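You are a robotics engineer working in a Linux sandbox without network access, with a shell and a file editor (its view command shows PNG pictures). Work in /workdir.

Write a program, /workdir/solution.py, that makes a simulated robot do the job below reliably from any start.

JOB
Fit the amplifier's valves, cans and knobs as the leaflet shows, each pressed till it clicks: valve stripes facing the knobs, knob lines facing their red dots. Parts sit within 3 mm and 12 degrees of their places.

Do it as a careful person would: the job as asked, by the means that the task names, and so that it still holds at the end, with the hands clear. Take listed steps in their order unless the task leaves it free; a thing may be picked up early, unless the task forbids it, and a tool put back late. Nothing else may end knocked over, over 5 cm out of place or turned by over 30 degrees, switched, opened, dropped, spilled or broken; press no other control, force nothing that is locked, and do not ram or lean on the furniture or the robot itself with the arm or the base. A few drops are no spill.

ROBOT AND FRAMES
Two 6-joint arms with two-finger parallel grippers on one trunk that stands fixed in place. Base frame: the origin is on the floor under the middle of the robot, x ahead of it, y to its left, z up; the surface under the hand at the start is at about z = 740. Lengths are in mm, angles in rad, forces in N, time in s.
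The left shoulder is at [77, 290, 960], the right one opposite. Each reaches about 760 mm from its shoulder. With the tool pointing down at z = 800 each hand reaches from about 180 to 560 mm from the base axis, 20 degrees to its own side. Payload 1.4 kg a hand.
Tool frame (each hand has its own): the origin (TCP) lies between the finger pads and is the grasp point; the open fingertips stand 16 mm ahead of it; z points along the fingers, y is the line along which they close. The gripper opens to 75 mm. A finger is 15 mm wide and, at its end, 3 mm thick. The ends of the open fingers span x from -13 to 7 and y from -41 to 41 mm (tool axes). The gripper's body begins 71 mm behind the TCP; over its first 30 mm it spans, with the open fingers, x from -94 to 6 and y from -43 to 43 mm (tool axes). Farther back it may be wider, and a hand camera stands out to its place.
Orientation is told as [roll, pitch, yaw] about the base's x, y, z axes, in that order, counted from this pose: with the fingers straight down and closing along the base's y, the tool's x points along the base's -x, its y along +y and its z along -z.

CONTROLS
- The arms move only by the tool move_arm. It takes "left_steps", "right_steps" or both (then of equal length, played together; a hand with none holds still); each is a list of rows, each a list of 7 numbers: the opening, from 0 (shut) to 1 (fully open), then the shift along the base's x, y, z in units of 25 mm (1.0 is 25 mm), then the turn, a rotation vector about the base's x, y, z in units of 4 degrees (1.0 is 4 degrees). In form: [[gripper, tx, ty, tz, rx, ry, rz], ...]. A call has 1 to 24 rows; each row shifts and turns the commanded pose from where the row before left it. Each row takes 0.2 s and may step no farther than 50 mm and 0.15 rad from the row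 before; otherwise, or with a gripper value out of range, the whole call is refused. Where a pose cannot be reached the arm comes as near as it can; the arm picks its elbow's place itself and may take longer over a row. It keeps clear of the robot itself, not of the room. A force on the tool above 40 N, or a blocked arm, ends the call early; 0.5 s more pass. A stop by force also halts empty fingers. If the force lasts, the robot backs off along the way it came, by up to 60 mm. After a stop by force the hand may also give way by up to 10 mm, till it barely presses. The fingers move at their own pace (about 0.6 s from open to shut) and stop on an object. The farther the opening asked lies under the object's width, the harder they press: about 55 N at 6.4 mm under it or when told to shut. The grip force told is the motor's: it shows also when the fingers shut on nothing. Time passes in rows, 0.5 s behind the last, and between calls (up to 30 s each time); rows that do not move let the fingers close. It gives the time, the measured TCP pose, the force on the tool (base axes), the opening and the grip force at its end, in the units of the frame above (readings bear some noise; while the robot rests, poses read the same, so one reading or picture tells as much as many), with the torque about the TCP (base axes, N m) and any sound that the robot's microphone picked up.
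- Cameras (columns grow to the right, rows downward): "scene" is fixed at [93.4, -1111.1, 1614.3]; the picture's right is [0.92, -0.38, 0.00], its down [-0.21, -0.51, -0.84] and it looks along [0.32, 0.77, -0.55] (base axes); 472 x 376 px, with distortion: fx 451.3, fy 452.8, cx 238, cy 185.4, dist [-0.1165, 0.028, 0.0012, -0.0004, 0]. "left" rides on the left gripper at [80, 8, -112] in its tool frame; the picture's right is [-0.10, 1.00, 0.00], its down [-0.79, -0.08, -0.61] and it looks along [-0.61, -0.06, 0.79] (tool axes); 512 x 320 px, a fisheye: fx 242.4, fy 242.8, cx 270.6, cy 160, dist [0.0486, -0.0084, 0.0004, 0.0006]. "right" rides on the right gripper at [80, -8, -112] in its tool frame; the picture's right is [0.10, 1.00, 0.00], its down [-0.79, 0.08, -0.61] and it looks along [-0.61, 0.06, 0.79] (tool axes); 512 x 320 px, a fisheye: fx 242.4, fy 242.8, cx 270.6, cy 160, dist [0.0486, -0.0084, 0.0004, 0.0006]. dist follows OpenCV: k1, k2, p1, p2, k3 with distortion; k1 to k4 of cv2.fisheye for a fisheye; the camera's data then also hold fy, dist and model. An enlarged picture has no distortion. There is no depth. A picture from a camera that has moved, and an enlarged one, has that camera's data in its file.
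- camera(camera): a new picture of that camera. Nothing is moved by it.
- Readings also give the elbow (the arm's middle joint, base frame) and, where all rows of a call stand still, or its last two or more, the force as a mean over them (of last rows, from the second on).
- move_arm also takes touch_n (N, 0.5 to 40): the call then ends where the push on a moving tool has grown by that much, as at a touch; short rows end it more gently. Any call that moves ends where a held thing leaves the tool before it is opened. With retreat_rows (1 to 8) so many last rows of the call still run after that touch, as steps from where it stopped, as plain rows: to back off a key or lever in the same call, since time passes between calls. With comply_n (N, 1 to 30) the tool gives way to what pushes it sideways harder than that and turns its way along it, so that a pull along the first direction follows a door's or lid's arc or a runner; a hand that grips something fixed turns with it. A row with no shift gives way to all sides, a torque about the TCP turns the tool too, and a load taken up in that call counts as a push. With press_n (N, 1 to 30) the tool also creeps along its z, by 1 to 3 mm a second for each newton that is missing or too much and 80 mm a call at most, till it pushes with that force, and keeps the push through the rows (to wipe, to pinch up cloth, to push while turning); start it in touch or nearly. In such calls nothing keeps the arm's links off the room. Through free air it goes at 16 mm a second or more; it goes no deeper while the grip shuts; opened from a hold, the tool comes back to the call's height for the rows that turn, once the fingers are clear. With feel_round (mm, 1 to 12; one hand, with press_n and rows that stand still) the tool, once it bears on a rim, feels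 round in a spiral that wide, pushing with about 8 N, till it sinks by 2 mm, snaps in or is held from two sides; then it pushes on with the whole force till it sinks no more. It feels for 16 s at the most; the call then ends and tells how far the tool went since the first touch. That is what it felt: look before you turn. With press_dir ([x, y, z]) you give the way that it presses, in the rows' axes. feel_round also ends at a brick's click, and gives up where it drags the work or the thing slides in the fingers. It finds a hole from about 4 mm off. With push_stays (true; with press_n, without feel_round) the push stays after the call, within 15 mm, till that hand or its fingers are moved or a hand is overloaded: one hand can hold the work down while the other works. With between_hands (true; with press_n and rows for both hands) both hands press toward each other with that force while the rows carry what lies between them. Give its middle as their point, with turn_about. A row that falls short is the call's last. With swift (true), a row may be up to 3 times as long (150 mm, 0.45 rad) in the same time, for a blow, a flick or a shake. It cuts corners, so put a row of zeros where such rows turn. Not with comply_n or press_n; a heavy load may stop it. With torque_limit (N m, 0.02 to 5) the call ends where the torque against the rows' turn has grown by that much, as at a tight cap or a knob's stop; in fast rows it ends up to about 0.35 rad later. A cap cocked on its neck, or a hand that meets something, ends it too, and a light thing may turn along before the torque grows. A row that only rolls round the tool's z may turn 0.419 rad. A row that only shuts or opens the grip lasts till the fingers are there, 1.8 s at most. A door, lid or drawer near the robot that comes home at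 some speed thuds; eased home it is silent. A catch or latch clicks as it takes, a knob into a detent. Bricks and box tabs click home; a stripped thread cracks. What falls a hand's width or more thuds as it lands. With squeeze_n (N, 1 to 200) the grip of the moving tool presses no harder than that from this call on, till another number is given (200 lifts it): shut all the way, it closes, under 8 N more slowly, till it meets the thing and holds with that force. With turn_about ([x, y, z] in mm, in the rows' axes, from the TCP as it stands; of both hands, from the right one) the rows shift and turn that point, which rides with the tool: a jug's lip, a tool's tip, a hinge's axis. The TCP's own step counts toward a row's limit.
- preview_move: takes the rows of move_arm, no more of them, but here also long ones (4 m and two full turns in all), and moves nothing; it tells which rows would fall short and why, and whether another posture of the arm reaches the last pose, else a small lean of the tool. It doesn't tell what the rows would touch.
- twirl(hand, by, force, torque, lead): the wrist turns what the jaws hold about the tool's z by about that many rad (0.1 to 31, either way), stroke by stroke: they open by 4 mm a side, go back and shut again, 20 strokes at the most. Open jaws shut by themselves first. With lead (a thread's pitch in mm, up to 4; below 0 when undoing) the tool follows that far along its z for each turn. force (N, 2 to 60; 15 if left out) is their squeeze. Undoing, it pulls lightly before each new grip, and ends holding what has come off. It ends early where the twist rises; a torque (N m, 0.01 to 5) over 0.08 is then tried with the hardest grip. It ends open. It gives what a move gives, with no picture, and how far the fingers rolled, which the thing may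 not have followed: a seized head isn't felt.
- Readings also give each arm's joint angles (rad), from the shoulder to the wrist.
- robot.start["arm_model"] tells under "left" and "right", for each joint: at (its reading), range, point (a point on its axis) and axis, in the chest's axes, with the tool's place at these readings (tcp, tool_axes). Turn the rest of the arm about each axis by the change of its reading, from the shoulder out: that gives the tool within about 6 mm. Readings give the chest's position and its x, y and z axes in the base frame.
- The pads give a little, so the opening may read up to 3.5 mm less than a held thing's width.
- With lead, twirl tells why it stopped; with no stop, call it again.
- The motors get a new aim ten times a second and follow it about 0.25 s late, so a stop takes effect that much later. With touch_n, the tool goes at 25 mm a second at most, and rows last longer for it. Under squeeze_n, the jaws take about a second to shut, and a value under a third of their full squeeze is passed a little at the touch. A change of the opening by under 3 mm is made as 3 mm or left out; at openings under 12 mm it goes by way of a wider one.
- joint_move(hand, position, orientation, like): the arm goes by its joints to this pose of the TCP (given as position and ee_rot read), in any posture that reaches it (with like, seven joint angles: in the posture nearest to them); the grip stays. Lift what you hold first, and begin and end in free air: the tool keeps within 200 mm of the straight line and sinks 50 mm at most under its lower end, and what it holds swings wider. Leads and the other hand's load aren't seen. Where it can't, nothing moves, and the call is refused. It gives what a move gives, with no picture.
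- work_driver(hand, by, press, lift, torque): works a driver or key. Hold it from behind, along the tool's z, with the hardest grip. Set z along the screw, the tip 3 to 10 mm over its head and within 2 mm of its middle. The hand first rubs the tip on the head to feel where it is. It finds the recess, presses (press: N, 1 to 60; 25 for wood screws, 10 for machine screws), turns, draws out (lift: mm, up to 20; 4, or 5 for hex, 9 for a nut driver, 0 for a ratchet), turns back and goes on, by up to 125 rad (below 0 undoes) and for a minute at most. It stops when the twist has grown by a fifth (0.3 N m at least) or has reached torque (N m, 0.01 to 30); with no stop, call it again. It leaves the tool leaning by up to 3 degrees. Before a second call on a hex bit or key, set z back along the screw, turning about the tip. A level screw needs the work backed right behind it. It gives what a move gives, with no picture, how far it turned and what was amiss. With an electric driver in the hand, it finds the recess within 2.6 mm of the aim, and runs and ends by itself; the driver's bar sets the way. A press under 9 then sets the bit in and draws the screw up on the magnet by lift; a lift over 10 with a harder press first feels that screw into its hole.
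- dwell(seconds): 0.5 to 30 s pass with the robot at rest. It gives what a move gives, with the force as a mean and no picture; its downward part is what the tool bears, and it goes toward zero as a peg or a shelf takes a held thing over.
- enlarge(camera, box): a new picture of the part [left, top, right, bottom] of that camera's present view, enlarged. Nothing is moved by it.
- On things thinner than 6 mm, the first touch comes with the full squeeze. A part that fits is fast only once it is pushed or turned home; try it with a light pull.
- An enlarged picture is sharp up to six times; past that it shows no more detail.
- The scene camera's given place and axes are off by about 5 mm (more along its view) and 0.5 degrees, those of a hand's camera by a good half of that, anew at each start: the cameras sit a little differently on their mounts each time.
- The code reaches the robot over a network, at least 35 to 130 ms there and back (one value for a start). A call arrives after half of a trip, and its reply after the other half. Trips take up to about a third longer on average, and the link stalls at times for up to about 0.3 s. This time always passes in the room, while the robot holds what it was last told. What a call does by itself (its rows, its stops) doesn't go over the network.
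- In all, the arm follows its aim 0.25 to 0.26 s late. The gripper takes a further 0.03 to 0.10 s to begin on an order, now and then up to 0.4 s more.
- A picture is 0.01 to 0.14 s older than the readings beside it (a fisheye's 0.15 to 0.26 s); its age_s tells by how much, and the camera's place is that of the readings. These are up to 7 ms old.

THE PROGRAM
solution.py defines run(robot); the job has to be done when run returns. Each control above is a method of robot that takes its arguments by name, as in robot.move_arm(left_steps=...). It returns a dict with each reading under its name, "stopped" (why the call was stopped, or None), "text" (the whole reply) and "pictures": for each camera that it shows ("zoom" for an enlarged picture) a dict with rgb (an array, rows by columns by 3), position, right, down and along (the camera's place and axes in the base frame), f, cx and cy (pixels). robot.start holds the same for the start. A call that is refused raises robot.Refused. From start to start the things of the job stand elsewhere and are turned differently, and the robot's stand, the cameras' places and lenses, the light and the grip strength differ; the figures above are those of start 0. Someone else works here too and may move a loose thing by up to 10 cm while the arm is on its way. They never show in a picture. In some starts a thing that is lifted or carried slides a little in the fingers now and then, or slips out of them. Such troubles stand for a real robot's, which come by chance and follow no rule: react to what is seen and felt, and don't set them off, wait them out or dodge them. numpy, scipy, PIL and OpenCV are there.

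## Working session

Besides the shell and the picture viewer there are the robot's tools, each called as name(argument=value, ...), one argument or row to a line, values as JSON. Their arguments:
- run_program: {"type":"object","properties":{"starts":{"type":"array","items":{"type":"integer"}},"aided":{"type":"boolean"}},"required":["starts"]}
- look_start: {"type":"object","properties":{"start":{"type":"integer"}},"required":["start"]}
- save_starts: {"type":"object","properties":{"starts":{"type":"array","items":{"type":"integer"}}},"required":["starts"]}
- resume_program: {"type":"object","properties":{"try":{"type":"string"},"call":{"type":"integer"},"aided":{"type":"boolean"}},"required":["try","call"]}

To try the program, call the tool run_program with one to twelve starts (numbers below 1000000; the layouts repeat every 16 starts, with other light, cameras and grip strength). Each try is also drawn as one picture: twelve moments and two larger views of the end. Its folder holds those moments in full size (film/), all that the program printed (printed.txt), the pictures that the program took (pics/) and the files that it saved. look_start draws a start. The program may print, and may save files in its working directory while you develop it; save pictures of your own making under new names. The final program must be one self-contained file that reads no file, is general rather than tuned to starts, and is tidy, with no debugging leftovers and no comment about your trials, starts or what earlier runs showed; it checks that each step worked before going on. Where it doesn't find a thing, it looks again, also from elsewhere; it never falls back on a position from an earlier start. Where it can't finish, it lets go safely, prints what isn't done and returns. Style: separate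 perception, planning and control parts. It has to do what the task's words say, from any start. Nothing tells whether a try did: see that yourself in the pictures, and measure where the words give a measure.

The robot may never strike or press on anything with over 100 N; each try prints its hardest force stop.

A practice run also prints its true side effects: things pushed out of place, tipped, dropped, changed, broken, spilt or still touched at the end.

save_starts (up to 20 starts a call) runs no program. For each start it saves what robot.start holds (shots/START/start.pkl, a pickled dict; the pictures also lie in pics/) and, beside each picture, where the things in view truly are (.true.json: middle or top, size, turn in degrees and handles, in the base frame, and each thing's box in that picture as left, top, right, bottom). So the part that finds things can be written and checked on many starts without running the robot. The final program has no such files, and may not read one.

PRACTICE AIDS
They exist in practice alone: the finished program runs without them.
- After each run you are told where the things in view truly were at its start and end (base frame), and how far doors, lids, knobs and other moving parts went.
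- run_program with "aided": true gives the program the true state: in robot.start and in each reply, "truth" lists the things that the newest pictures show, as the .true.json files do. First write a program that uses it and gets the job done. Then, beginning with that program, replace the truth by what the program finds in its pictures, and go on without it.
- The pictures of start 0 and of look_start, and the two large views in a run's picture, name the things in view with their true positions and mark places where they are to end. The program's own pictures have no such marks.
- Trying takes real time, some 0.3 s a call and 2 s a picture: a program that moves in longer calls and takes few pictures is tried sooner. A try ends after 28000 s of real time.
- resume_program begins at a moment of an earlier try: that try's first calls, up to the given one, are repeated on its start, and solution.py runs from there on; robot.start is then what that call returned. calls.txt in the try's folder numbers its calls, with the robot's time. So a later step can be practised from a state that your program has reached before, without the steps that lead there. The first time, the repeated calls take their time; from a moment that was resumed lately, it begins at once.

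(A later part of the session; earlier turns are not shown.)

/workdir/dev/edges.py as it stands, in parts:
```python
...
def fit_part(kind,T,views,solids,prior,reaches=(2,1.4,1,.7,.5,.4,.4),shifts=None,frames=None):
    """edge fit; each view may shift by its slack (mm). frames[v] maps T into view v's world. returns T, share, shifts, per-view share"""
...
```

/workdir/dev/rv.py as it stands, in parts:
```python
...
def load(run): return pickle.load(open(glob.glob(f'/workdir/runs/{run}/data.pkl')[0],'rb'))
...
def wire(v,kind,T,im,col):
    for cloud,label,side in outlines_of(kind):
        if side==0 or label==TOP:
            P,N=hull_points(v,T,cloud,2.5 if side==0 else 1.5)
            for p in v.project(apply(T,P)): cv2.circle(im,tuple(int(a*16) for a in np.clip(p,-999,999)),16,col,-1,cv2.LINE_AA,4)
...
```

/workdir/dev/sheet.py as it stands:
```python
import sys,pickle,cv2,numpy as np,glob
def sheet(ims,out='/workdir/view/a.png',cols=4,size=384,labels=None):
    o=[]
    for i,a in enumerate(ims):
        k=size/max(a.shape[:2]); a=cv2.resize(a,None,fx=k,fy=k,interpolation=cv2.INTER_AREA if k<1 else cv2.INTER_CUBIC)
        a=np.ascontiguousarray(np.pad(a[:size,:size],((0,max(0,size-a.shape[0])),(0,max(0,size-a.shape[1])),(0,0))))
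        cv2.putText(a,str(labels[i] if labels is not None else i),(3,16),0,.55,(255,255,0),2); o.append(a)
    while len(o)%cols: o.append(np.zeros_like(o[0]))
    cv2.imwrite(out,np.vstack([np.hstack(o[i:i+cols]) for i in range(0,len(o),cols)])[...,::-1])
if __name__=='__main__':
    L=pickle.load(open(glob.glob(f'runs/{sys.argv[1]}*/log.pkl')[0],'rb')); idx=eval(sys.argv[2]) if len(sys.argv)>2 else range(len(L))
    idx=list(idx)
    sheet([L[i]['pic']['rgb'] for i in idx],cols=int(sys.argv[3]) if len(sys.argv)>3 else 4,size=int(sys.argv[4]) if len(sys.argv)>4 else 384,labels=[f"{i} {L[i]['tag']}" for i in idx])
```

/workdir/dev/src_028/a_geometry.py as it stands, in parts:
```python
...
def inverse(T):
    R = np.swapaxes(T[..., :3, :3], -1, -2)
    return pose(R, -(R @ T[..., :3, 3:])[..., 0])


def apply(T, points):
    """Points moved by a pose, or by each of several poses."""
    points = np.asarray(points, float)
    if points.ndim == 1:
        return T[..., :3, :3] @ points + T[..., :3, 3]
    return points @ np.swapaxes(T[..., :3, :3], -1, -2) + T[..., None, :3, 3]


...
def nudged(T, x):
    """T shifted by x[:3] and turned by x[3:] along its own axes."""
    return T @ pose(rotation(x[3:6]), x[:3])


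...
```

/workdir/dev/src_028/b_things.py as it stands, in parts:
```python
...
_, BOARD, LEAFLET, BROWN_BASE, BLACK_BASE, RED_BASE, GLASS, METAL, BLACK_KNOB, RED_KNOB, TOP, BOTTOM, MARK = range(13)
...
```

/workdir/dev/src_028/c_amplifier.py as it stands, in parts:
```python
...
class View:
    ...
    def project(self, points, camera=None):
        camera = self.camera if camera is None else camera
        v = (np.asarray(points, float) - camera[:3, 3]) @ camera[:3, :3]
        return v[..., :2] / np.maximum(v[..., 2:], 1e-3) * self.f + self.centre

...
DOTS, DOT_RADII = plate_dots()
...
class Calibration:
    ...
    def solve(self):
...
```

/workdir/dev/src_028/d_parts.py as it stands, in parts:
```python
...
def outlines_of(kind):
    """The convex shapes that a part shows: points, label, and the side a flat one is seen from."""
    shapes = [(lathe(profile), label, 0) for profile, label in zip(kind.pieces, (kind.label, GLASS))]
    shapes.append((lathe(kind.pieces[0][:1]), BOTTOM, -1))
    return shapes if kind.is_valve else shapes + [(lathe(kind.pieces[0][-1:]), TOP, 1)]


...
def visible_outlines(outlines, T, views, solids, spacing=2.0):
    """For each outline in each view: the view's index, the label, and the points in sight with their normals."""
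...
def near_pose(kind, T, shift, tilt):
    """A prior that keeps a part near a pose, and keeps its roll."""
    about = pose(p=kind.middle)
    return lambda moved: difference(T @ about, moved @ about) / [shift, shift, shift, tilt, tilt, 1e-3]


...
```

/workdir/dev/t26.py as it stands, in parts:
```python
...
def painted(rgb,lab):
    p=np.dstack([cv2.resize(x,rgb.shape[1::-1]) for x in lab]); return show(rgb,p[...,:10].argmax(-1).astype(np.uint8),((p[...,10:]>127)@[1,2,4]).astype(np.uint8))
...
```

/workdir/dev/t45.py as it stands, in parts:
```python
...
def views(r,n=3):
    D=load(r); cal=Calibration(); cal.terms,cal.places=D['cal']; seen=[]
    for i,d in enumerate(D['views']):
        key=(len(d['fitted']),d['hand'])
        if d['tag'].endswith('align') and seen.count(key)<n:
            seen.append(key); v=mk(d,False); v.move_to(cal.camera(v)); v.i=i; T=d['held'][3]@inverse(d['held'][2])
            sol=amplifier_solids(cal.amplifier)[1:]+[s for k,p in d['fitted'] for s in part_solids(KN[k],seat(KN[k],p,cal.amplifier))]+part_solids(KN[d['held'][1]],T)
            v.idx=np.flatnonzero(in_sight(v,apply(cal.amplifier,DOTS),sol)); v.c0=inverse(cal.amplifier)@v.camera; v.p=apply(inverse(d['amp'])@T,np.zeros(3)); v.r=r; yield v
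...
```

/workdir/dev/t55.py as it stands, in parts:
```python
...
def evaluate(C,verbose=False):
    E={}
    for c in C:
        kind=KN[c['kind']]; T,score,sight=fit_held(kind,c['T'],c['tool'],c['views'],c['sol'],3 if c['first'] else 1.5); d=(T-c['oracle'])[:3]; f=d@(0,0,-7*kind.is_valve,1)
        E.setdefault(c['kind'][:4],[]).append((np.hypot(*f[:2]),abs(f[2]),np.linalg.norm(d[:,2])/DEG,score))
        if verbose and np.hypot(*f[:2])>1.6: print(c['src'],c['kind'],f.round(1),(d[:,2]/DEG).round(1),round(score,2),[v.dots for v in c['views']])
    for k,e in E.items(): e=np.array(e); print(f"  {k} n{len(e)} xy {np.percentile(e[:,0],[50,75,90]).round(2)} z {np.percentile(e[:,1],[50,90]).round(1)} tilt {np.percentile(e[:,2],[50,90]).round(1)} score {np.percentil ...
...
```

```bash
cd /workdir/dev; cat > t56.py <<'E'
import t55
from t55 import *
import lib
C=pickle.load(open('/tmp/hover.pkl','rb'))
def make(sw=.7,zo=.03,gl=1.,ys=1.5,ts=.04,k=1.,tp=.025,lo=0):
    def fit_outlines(outlines, T, views, solids, prior, reaches=(9, 6, 4, 3, 2, 2, 1.5, 1.5), spacing=2.0):
        steps = np.array([1e-2] * 3 + [1e-4] * 3)
        warps, across = np.zeros((len(views), 4)), np.linspace(-1, 1, 13)
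        stiffness = np.ravel([(view.slack, view.slack, sw, zo) for view in views]) ** -2.0
        for stage, reach in enumerate(reaches):
            if stage % 2 == 0:
                lines = visible_outlines(outlines, T, views, solids, spacing)
            near = np.array([T] + [nudged(T, step) for step in np.diag(steps)])
            misses = np.array([prior(moved) for moved in near])
            J = (misses[1:] - misses[0]).T / steps
            H = np.diag(np.concatenate([[1e-3] * 3 + [1] * 3, stiffness]))
            H[:6, :6] += J.T @ J
            b = np.concatenate([-J.T @ misses[0], -stiffness * warps.ravel()])
            on_edge = [np.zeros(5)]
            for v, label, points, normals in lines:
                view, world = views[v], apply(near, points)
                scale, pixels = view.scale(world[0]), view.project(world)
                J = np.zeros((len(points), len(b)))
                J[:, :6] = np.sum((pixels[1:] - pixels[0]) * normals, -1).T / steps / scale[:, None]
                warp = np.column_stack([normals, np.ones(len(points)), np.sum((pixels[0]-view.project(T[:3,3]))*normals,-1)/scale])
                J[:, 6 + 4 * v:10 + 4 * v] = warp
                chance = view.chance(label, pixels[0][:, None] + (normals * scale[:, None])[:, None] * ((warp@warps[v])[:,None] + reach * across)[...,None])
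                offset = (chance[:, 1:] + chance[:, :-1]).mean(1) * reach - reach
                on_edge.append(chance[:, :2].mean(1) * (1 - chance[:, -2:].mean(1)))
                weight = k*on_edge[-1]**(1+lo) / (1 + (2 * offset / reach)**2) / (reach**2 / 9 + (1.2 / scale)**2)
                weight *= .5 if label in (TOP, BOTTOM) else gl if label==GLASS else 1
                H, b = H + J.T @ (J * weight[:, None]), b + J.T @ (weight * offset)
            x = np.linalg.solve(H, b)
            T, warps = nudged(T, x[:6]), warps + x[6:].reshape(-1, 4)
        return T, np.concatenate(on_edge).mean()
    def fit_held(kind,T,tool,views,solids,play):
        near = near_pose(kind, T, play, tp * play)
        def prior(moved):
            part = inverse(tool) @ moved
            return np.concatenate([near(moved), [apply(part, kind.middle)[1] / ys, part[1, 2] / ts]])
        T,share=fit_outlines(outlines_of(kind), T, views, solids, prior, (4, 3, 2, 1.5, 1.5, 1.5)); return T,share,1
    return fit_held
if __name__=='__main__':
  for kw in eval(sys.argv[1]):
    print(kw); t55.fit_held=make(**kw); evaluate(C,'-v' in sys.argv)
E
time python t56.py "[dict(),dict(ys=.7,ts=.017),dict(ys=.7,ts=.017,k=.25),dict(ys=.7,ts=.017,k=.25,gl=.4)]"; cat net5.log
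```

```text
{}
  rect n26 xy [1.25 2.02 3.08] z [0.6 2.4] tilt [0.9 3. ] score [0.36 0.49]
  powe n53 xy [1.42 2.7  3.65] z [0.9 3. ] tilt [1.7 3.7] score [0.34 0.42]
  driv n44 xy [1.05 1.35 1.94] z [0.4 1.1] tilt [1.5 3. ] score [0.52 0.56]
  scre n38 xy [1.   1.67 3.1 ] z [0.5 1.6] tilt [1.5 4. ] score [0.35 0.53]
  volu n10 xy [0.43 0.57 0.85] z [0.2 0.7] tilt [2.2 3.1] score [0.68 0.74]
  tone n20 xy [0.6  1.16 1.72] z [0.4 1.5] tilt [2.2 4.2] score [0.48 0.68]
{'ys': 0.7, 'ts': 0.017}
  rect n26 xy [1.24 1.85 3.18] z [0.6 2.4] tilt [0.9 2.9] score [0.36 0.49]
  powe n53 xy [1.31 2.53 3.4 ] z [0.8 2.8] tilt [1.7 3.4] score [0.34 0.42]
  driv n44 xy [0.87 1.23 1.86] z [0.4 1.1] tilt [1.5 2.6] score [0.52 0.56]
  scre n38 xy [0.81 1.49 2.7 ] z [0.4 1.6] tilt [1.3 3.2] score [0.35 0.53]
  volu n10 xy [0.41 0.59 0.76] z [0.2 0.8] tilt [1.7 3. ] score [0.68 0.74]
  tone n20 xy [0.62 1.14 1.57] z [0.4 1.5] tilt [1.4 4.1] score [0.48 0.68]
{'ys': 0.7, 'ts': 0.017, 'k': 0.25}
  rect n26 xy [1.04 1.68 2.96] z [0.5 1.7] tilt [1.3 2.9] score [0.35 0.49]
  powe n53 xy [1.15 2.73 3.41] z [0.7 2.7] tilt [1.2 3.3] score [0.31 0.41]
  driv n44 xy [0.73 1.07 1.7 ] z [0.3 0.9] tilt [1.1 1.8] score [0.52 0.56]
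  scre n38 xy [0.91 1.68 2.13] z [0.5 1.6] tilt [0.9 2.3] score [0.33 0.52]
  volu n10 xy [0.36 0.55 0.66] z [0.3 0.5] tilt [1.4 3.1] score [0.67 0.74]
  tone n20 xy [0.48 0.92 1.58] z [0.3 1.5] tilt [1.8 4.1] score [0.47 0.68]
{'ys': 0.7, 'ts': 0.017, 'k': 0.25, 'gl': 0.4}
  rect n26 xy [1.04 1.75 3.6 ] z [0.6 2. ] tilt [1.1 3.4] score [0.34 0.48]
  powe n53 xy [1.43 2.59 3.66] z [0.8 3.2] tilt [1.4 3.4] score [0.3 0.4]
  driv n44 xy [0.69 1.11 1.47] z [0.4 0.9] tilt [1.1 1.7] score [0.52 0.56]
  scre n38 xy [0.91 1.68 2.13] z [0.5 1.6] tilt [0.9 2.3] score [0.33 0.52]
  volu n10 xy [0.36 0.55 0.66] z [0.3 0.5] tilt [1.4 3.1] score [0.67 0.74]
  tone n20 xy [0.48 0.92 1.58] z [0.3 1.5] tilt [1.8 4.1] score [0.47 0.68]
4362 198066
500 142 [0.5716 0.0225 0.0151 0.0065]
1000 235 [0.6276 0.0245 0.0149 0.0074]
1500 327 [0.6054 0.0227 0.0165 0.0068]
real	0m14.783s
user	0m14.514s
sys	0m0.124s
```

```bash
cd /workdir/dev; cat > t57.py <<'E'
from t56 import *
want=eval(sys.argv[1]); ims=[];labs=[]; fh=make(ys=.7,ts=.017,k=.25)
for c in C:
    if (int(c['src'][0]),c['src'][1]) in want:
        kind=KN[c['kind']]; T=fh(kind,c['T'],c['tool'],c['views'],c['sol'],3 if c['first'] else 1.5)[0]
        for v in c['views']:
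            rgb=np.ascontiguousarray(cv2.imdecode(v.jpg,1)[...,::-1]); g=(255*(rgb/255.)**.6).astype(np.uint8)
            for m in (0,1):
                im=painted(g,v.labels) if m else g.copy(); wire(v,kind,T if m else c['oracle'],im,(255,255,0) if m else (255,0,255))
                if not m:
                    for p in v.project(apply(AMP[c['src'][0]],DOTS)): cv2.circle(im,tuple(int(a*16) for a in np.clip(p,-999,999)),12,(0,255,0),-1,cv2.LINE_AA,4)
                ims.append(np.ascontiguousarray(im[66:446,66:446])); labs.append(f"{c['src']} {v.hand[0]} {v.dots}")
sheet(ims,cols=4,size=420,labels=labs)
E
sed -i 's/^want=/AMP={c["src"][0]:c["sol"][0].pose@pose(p=(0,0,27.5)) for c in C}\nwant=/' t57.py; python t57.py "[(64,77),(65,129),(72,84)]"
```

```text
(no output)
```

View /workdir/view/a.png

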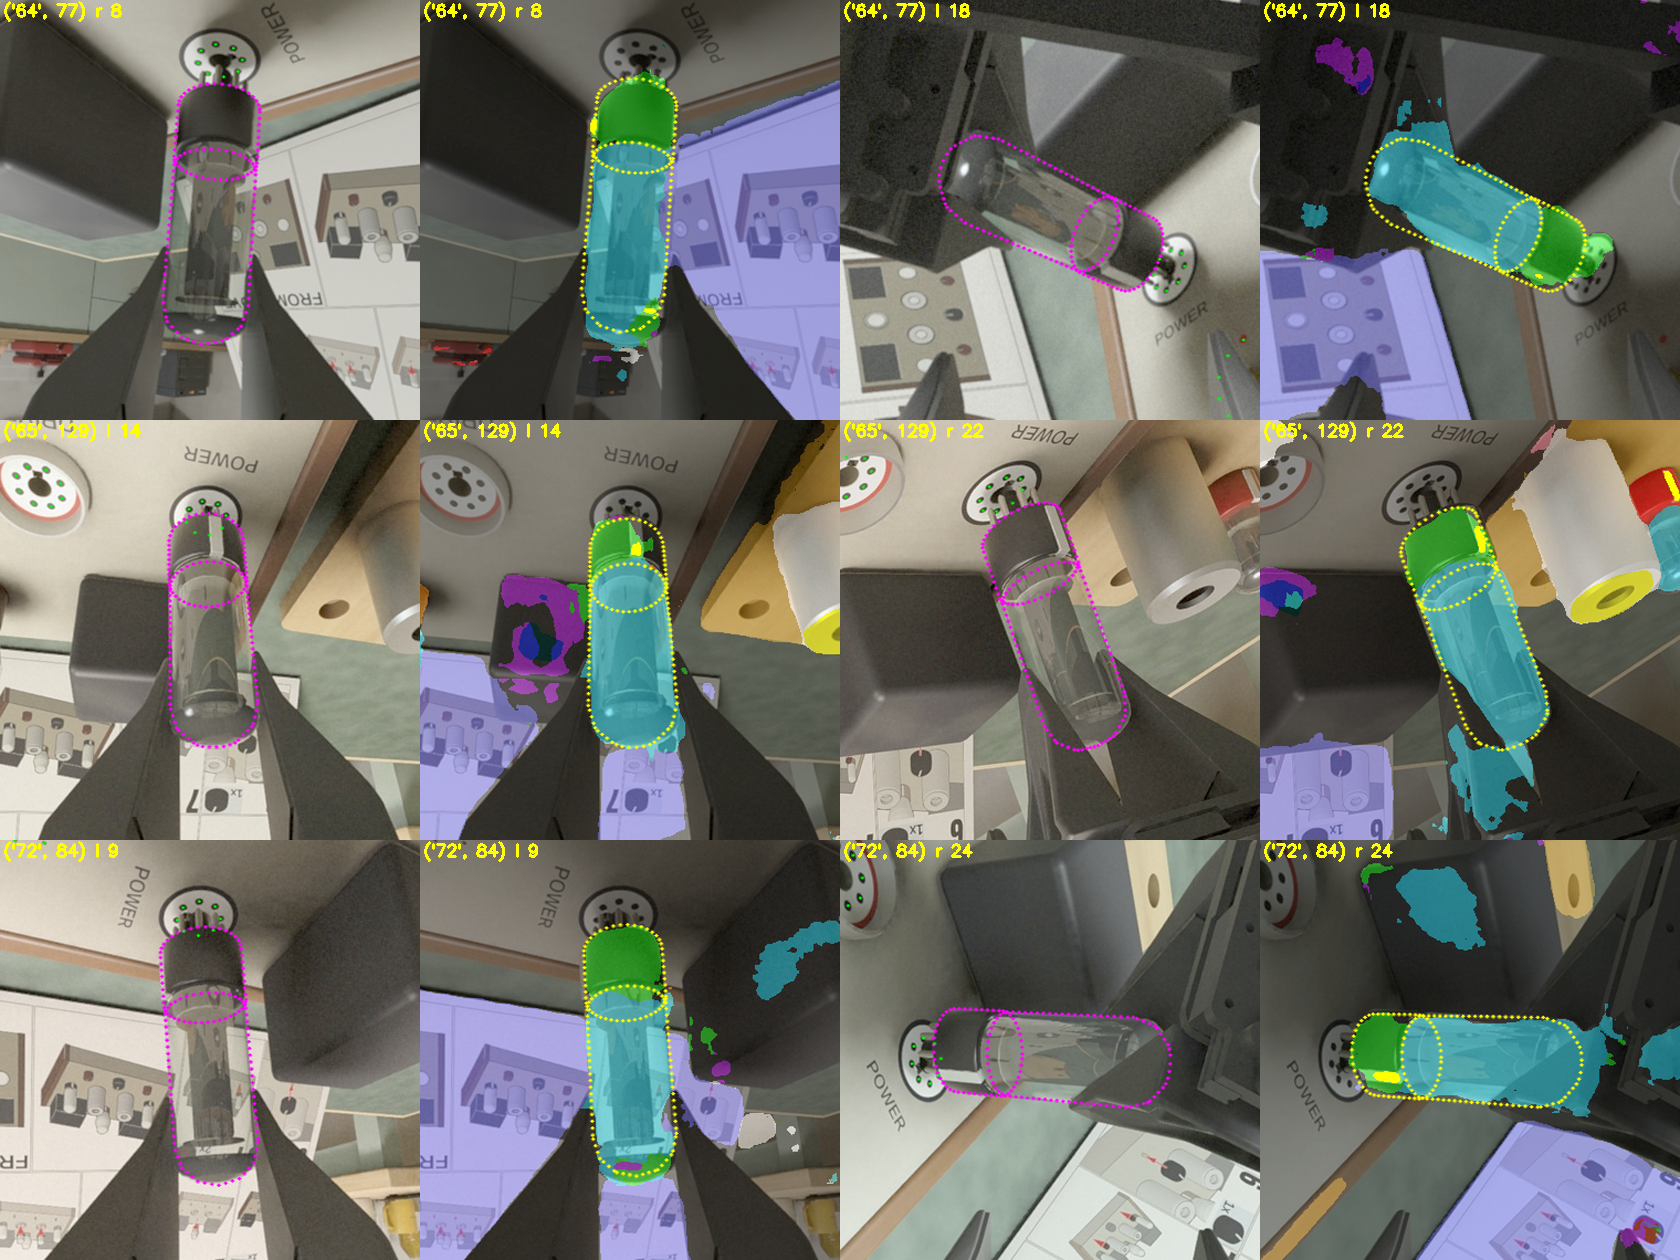

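```bash
cd /workdir/dev; cat > t58.py <<'E'
from t56 import *
import lib
exec(open('edges.py').read())
for c in C:
    for v in c['views']: v.rgb=np.ascontiguousarray(cv2.imdecode(v.jpg,1)[...,::-1])
def mk2(reaches=(2,1.4,1,.7,.5,.4,.4),lab=dict(ys=.7,ts=.017,k=.25),tp=.025,start='fit'):
    fh=make(**lab)
    def fit_held(kind,T,tool,views,solids,play):
        T1=fh(kind,T,tool,views,solids,play)[0] if start=='fit' else T
        near=near_pose(kind,T,play,tp*play)
        def prior(m): p=inverse(tool)@m; return np.r_[near(m),apply(p,kind.middle)[1]/.7,p[1,2]/.017]
        T2,share,_,_=fit_part(kind,T1,views,solids,prior,reaches)
        for v in views: v.blurs={}
        return T2,share,1
    return fit_held
if __name__=='__main__':
  for kw in eval(sys.argv[1]):
    print(kw); t55.fit_held=mk2(**kw); evaluate(C,'-v' in sys.argv)
E
time python t58.py "[dict(),dict(reaches=(1.4,1,.7,.5,.4,.4)),dict(reaches=(3,2,2,1.4,1.4,1,1,.7,.7,.5,.4,.4))]"
```

```text
{}
  rect n26 xy [0.78 1.08 1.69] z [0.2 1. ] tilt [0.8 2.5] score [0.39 0.46]
  powe n53 xy [0.91 2.6  3.71] z [0.5 2.2] tilt [0.8 4.6] score [0.46 0.53]
  driv n44 xy [0.34 0.5  0.7 ] z [0.2 0.5] tilt [0.7 1.5] score [0.48 0.55]
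  scre n38 xy [0.22 0.37 0.5 ] z [0.1 0.3] tilt [0.2 0.4] score [0.52 0.61]
  volu n10 xy [0.33 0.94 1.13] z [0.4 1.5] tilt [1.1 2. ] score [0.63 0.7 ]
  tone n20 xy [0.41 0.64 0.83] z [0.4 1.6] tilt [1.8 4.2] score [0.6  0.69]
{'reaches': (1.4, 1, 0.7, 0.5, 0.4, 0.4)}
  rect n26 xy [0.75 1.15 1.93] z [0.2 1.1] tilt [0.7 2.4] score [0.33 0.46]
  powe n53 xy [1.09 2.47 4.08] z [0.4 2.5] tilt [0.9 4.5] score [0.45 0.53]
  driv n44 xy [0.34 0.5  0.69] z [0.2 0.5] tilt [0.7 1.6] score [0.48 0.55]
  scre n38 xy [0.25 0.37 0.51] z [0.1 0.4] tilt [0.2 0.4] score [0.5  0.61]
  volu n10 xy [0.32 0.95 1.14] z [0.3 1.5] tilt [1. 2.] score [0.63 0.7 ]
  tone n20 xy [0.39 0.65 0.83] z [0.4 1.6] tilt [1.9 4.2] score [0.6  0.68]
{'reaches': (3, 2, 2, 1.4, 1.4, 1, 1, 0.7, 0.7, 0.5, 0.4, 0.4)}
  rect n26 xy [0.8  1.05 1.79] z [0.2 0.9] tilt [0.9 2.7] score [0.39 0.46]
  powe n53 xy [0.82 2.62 3.88] z [0.5 1.8] tilt [1.  4.5] score [0.46 0.53]
  driv n44 xy [0.34 0.52 0.7 ] z [0.3 0.5] tilt [0.7 1.5] score [0.48 0.55]
  scre n38 xy [0.2  0.35 0.5 ] z [0.1 0.3] tilt [0.2 0.4] score [0.52 0.61]
  volu n10 xy [0.33 0.91 1.1 ] z [0.4 1.5] tilt [1.1 2.3] score [0.63 0.7 ]
  tone n20 xy [0.37 0.57 0.85] z [0.4 1.6] tilt [2.1 4.1] score [0.6 0.7]
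real	0m29.219s
user	0m27.397s
sys	0m1.456s
```

```bash
cd /workdir; tail -3 dev/net5.log; wc -l src/*.py
```

```text
2000 468 [0.5989 0.0218 0.0166 0.0061]
2500 571 [0.5875 0.0221 0.0151 0.0066]
3000 658 [0.571  0.0215 0.0156 0.0058]
    16 src/0_head.py
   164 src/a_geometry.py
   149 src/b_things.py
   299 src/c_amplifier.py
   404 src/d_parts.py
   124 src/d_scene.py
   535 src/e_planning.py
   156 src/f_control.py
   537 src/g_job.py
   552 src/z_weights.py
  2936 total
```

```bash
cd /workdir; cat src/0_head.py src/a_geometry.py src/b_things.py
```

```text
"""Fits the valves, screening cans and knobs of a valve amplifier with two arms."""

import base64
import functools
import io
import itertools
import lzma
from dataclasses import dataclass, field

import cv2
import numpy as np
from scipy import ndimage
from scipy.optimize import least_squares
from scipy.spatial.transform import Rotation


# ======================================================================================
# Geometry and kinematics (mm, rad, base frame; a pose is a 4 x 4 matrix)
# ======================================================================================

HANDS = ("left", "right")
SIDE = {"left": 1.0, "right": -1.0}
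OTHER = {"left": "right", "right": "left"}
SHOULDERS = {hand: np.array([60, 300 * side, 960]) for hand, side in SIDE.items()}
UP = np.array([0.0, 0.0, 1.0])
TOOL_DOWN = np.diag([-1.0, 1.0, -1.0])
FULL_OPENING = 75.0
PAD = np.array([1.0, 0.0, 6.0])  # the point of the tool frame midway between the pads' middles
JOINT_LOW = np.array([-2.583, -1.536, 0.035, -1.536, 0.035, -2.059])
JOINT_HIGH = np.array([3.019, 2.059, 3.054, 1.536, 3.107, 2.059])
JOINT_STIFFNESS = np.array([80.0, 80.0, 80.0, 10.0, 10.0, 10.0])  # N m / rad
DEG = np.pi / 180


def turn(axis, angle):
    """Rotation matrices about the coordinate axis 0, 1 or 2."""
    angle = np.asarray(angle, float)
    i, j = (axis + 1) % 3, (axis + 2) % 3
    R = np.zeros(angle.shape + (3, 3))
    R[..., axis, axis] = 1
    R[..., i, i] = R[..., j, j] = np.cos(angle)
    R[..., j, i] = np.sin(angle)
    R[..., i, j] = -R[..., j, i]
    return R


def rotation(vector):
    return cv2.Rodrigues(np.asarray(vector, float))[0]


def rotation_vector(R):
    return Rotation.from_matrix(R).as_rotvec()


def pose(R=np.eye(3), p=(0.0, 0.0, 0.0)):
    R, p = np.asarray(R, float), np.asarray(p, float)
    T = np.zeros(np.broadcast_shapes(R.shape[:-2], p.shape[:-1]) + (4, 4))
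    T[..., :3, :3], T[..., :3, 3], T[..., 3, 3] = R, p, 1
    return T


def inverse(T):
    R = np.swapaxes(T[..., :3, :3], -1, -2)
    return pose(R, -(R @ T[..., :3, 3:])[..., 0])


def apply(T, points):
    """Points moved by a pose, or by each of several poses."""
    points = np.asarray(points, float)
    if points.ndim == 1:
        return T[..., :3, :3] @ points + T[..., :3, 3]
    return points @ np.swapaxes(T[..., :3, :3], -1, -2) + T[..., None, :3, 3]


def shifted(T, by):
    return pose(T[..., :3, :3], T[..., :3, 3] + by)


def nudged(T, x):
    """T shifted by x[:3] and turned by x[3:] along its own axes."""
    return T @ pose(rotation(x[3:6]), x[:3])


def difference(A, B):
    """The nudge that takes A to B."""
    D = inverse(A) @ B
    return np.concatenate([D[..., :3, 3], rotation_vector(D[..., :3, :3])], -1)


def distance(A, B):
    """Shift and turn between two poses."""
    d = difference(A, B)
    return np.linalg.norm(d[..., :3], axis=-1), np.linalg.norm(d[..., 3:], axis=-1)


def straight(A, B, step, step_turn=0.1):
    """Evenly spaced poses after A up to B."""
    far, angle = distance(A, B)
    count = max(1, int(np.ceil(max(far / step, angle / step_turn))))
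    d = difference(A, B)
    return np.array([nudged(A, d * k / count) for k in range(1, count + 1)])


def unit(v):
    return v / np.maximum(np.linalg.norm(v, axis=-1, keepdims=True), 1e-9)


def wrapped(angle):
    return (angle + np.pi) % (2 * np.pi) - np.pi


def along_axis(axis, origin, toward=(1.0, 0.01, 0.02)):
    """A pose with its z along axis and its x as near to `toward` as can be."""
    z = unit(np.asarray(axis, float))
    y = unit(np.cross(z, toward))
    return pose(np.stack([np.cross(y, z), y, z], -1), origin)


def arm_chain(hand, q):
    """Tool pose, joint origins and joint axes at the joint angles q (..., 6)."""
    s = SIDE[hand]
    q = np.asarray(q, float)
    turret = turn(2, -s * q[..., 0])
    upper = turret @ turn(1, q[..., 1])
    fore = upper @ turn(1, q[..., 2] - np.pi / 2)
    wrist = fore @ turn(1, q[..., 3])
    neck = wrist @ turn(2, s * (q[..., 4] - np.pi / 2))
    flange = neck @ turn(0, -s * q[..., 5])
    points = [np.broadcast_to(SHOULDERS[hand], q.shape[:-1] + (3,))]
    for R, link in ((turret, (20, 0, 0)), (upper, (0, 0, 264)), (fore, (245, 0, 60)),
                    (wrist, (74, 0, 0)), (neck, (0, 0, 0))):
        points.append(points[-1] + R @ np.array(link, float))
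    pitch = turret[..., 1]
    axes = [-s * turret[..., 2], pitch, pitch, pitch, s * wrist[..., 2], -s * neck[..., 0]]
    tool = pose(flange @ turn(1, np.pi / 2), points[-1] + flange @ np.array([166.3, 0, -44]))
    return tool, np.stack(points, -2), np.stack(axes, -2)


def forward(hand, q):
    return arm_chain(hand, q)[0]


def backward(hand, T):
    """Joint angles for tool poses, and how far they keep from the limits and from a straight elbow, which sways."""
    s = SIDE[hand]
    R = T[..., :3, :3]
    wrist = T[..., :3, 3] - R @ np.array([44, 0, 166.3]) - SHOULDERS[hand]
    heading = np.arctan2(wrist[..., 1], wrist[..., 0])
    R = turn(2, -heading) @ R
    pitch = wrapped(np.arctan2(-R[..., 2, 2], R[..., 0, 2]) - np.pi / 2) + np.pi / 2
    swing = np.arcsin(np.clip(R[..., 1, 2], -1, 1))
    top = np.sin(pitch)[..., None] * R[..., 0, :] + np.cos(pitch)[..., None] * R[..., 2, :]
    roll = np.arctan2(top[..., 1], -top[..., 0])
    out = np.hypot(wrist[..., 0], wrist[..., 1]) - 20 - 74 * np.cos(pitch)
    high = wrist[..., 2] + 74 * np.sin(pitch)
    reach, upper, fore = np.hypot(out, high), 264.0, np.hypot(245, 60)
    lead = np.arccos(np.clip((upper**2 + reach**2 - fore**2) / (2 * upper * reach), -1, 1))
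    bend = np.arccos(np.clip((reach**2 - upper**2 - fore**2) / (2 * upper * fore), -1, 1))
    shoulder = np.arctan2(out, high) - lead
    elbow = bend + np.arctan2(60, 245)
    q = np.stack([-s * heading, shoulder, elbow, pitch - shoulder - elbow + np.pi / 2,
                  np.pi / 2 + s * swing, -s * roll], -1)
    margin = np.minimum(np.minimum(q - JOINT_LOW, JOINT_HIGH - q).min(-1), (bend - 0.38) / 2)
    return q, margin


def sag(hand, q):
    """How far each joint bends under the arm's own weight."""
    tool, points, axes = arm_chain(hand, q)
    lever = apply(tool, (-42, 0, -150))[..., None, :] - points
    return np.sum(np.cross(lever, -UP) * axes, -1) * np.array([0, 1.3, 0, 7.1, 26, 10]) * DEG / 1000


def camera_mount(hand):
    """The nominal pose of a hand's camera in its tool frame."""
    along = unit(np.array([-80, -8 * SIDE[hand], 103.5]))
    right = unit(np.cross(along, UP))
    return pose(np.stack([right, np.cross(along, right), along], 1), (79.8, 7.5 * SIDE[hand], -111.6))


# ======================================================================================
# The things of the job
# ======================================================================================

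TABLE_Z = 740.0
BOARD_Z = 758.0
PLATE_Z = 795.0
SOCKETS = ((0, 62), (-108, -4), (108, -4), (-40, -6), (40, -6))
DIALS = ((0, -68, 21), (-82, -70, 16.5), (82, -70, 16.5))


# What the segmenter tells apart: ten exclusive classes, then three features.
_, BOARD, LEAFLET, BROWN_BASE, BLACK_BASE, RED_BASE, GLASS, METAL, BLACK_KNOB, RED_KNOB, TOP, BOTTOM, MARK = range(13)


@dataclass(eq=False)
class Kind:
    """A turned part. Its z is its axis, with z = 0 at the face that sits on the plate,
    and its x points to its stripe or line."""
    name: str
    label: int          # the class of its first piece; a second one is glass
    pieces: tuple       # the profile of each convex piece, as rows of radius and height
    drums: tuple        # (radius, from height, to height) of cylinders that enclose it
    grips: tuple        # heights at which the fingers may hold it
    places: tuple       # where it belongs on the plate
    facing: float       # where its x must point on the plate, or None
    rim: float          # its height above the seat when it stands on what it should go on
    hover: float        # from this height it is clear of all that it goes on

    @property
    def top(self):
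        return self.drums[-1][2]

    @property
    def middle(self):
        return np.array([0, 0, self.top / 2])

    @property
    def width(self):
        return 2 * max(radius for radius, _, _ in self.drums)

    @property
    def is_valve(self):
        return len(self.pieces) > 1

    def width_at(self, height):
        radii, heights = np.vstack(self.pieces).T
        return 2 * np.max([np.interp(height + d, heights, radii) for d in (-5, 0, 5)], 0)


def valve(name, label, base, bulb, grips, places, hover):
    bulb = np.array(bulb, float)
    return Kind(name, label, (np.array([(15, 0), (15, base)], float), bulb),
                ((10, -14, 0), (15.3, 0, base), (bulb[:, 0].max(), base, bulb[-1, 1])),
                grips, places, -np.pi / 2, 14, hover)


def knob(name, label, radius, places):
    profile = np.array([(radius, 0), (radius, 17), (radius - 1, 18)], float)
    return Kind(name, label, (profile,), ((radius, 0, 18),), (5, 9, 13), places, np.pi / 2, 12, 17)


RECTIFIER = valve("rectifier valve", BROWN_BASE, 20,
                  [(13.5, 20), (19.5, 42), (19.5, 52), (14.3, 75), (10, 81), (5, 83.4), (0, 84)], (10, 47), SOCKETS[:1], 16)
POWER = valve("power valve", BLACK_BASE, 20,
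              [(14.7, 23), (14.7, 72), (12.7, 79), (7.4, 84.1), (0, 86)], (10, 34, 62), SOCKETS[1:3], 16)
DRIVER = valve("driver valve", RED_BASE, 18,
               [(13.5, 21), (13.5, 48), (11.7, 54), (6.8, 58.4), (0, 60)], (9, 29, 41), SOCKETS[3:], 26)
CAN = Kind("screening can", METAL, (np.array([(22, 0), (22, 66), (20, 69)], float),), ((22, 0, 69),),
           (12, 34, 55), SOCKETS[3:], None, 10, 63)
VOLUME = knob("volume knob", BLACK_KNOB, 17, (DIALS[0][:2],))
TONE = knob("tone knob", RED_KNOB, 12.5, (DIALS[1][:2], DIALS[2][:2]))
KINDS = (RECTIFIER, POWER, DRIVER, CAN, VOLUME, TONE)


@dataclass(eq=False)
class Part:
    kind: Kind
    pose: np.ndarray
    odds: np.ndarray = field(default_factory=lambda: np.full(360, 1 / 360))  # of its mark, by degree from its x

    @property
    def middle(self):
        return apply(self.pose, self.kind.middle)

    @property
    def lying(self):
        return abs(self.pose[2, 2]) < 0.9

    def oriented(self, within=10):
        """Whether its mark, if it has one, is known to be within so many degrees of its x."""
        return self.kind.facing is None or self.odds[np.arange(-within, within + 1)].sum() > 0.9

    def may_have_rolled(self, degrees):
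        self.odds = ndimage.gaussian_filter1d(self.odds, degrees, mode="wrap")


@dataclass(eq=False)
class Solid:
    """A box, or a cylinder about its z, given by its middle and its half sizes."""
    pose: np.ndarray
    half: tuple
    round: bool = False

    def distance(self, points):
        x, y, z = np.abs(np.tensordot(self.pose[:3, :3].T, points - self.pose[:3, 3], (1, -1)))
        gaps = [np.hypot(x, y) - self.half[0]] if self.round else [x - self.half[0], y - self.half[1]]
        gaps.append(z - self.half[2])
        return np.sqrt(sum(np.maximum(gap, 0)**2 for gap in gaps)) + np.minimum(np.max(gaps, 0), 0)


def box(T, low, high):
    low, high = np.array(low, float), np.array(high, float)
    return Solid(T @ pose(p=(low + high) / 2), (high - low) / 2)


def drum(T, radius, low, high):
    return Solid(T @ pose(p=(0, 0, (low + high) / 2)), (radius, radius, (high - low) / 2), True)


def part_solids(kind, T):
    return [drum(T, *size) for size in kind.drums]


def amplifier_solids(T):
    solids = [box(T, (-152, -101, -55), (152, 101, 0))]
    solids += [box(T, (x - 39, 37, 0), (x + 39, 97, 58)) for x in (-92.5, 92.5)]
    solids += [drum(T @ pose(p=(x, y, 0)), 19, 0, 10) for x, y in DRIVER.places]
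    return solids + [drum(T @ pose(p=(x, y, 0)), 4, 0, 15) for x, y, _ in DIALS]


def board_solid(T):
    return box(T, (-65, -100, -18), (65, 100, 0))


def leaflet_sheet(T):
    """The pose of the middle of the leaflet's leaning sheet, from that of its foot."""
    return T @ pose(turn(0, -np.arctan2(134, 265)), (0, -29.5, 132.5))


def leaflet_solid(T):
    return box(leaflet_sheet(T), (-211, -1, -149), (211, 14, 150))


def seat(kind, place, amplifier):
    """The pose of a part that is home."""
    return amplifier @ pose(turn(2, kind.facing or 0.0), (*place, 0))
```

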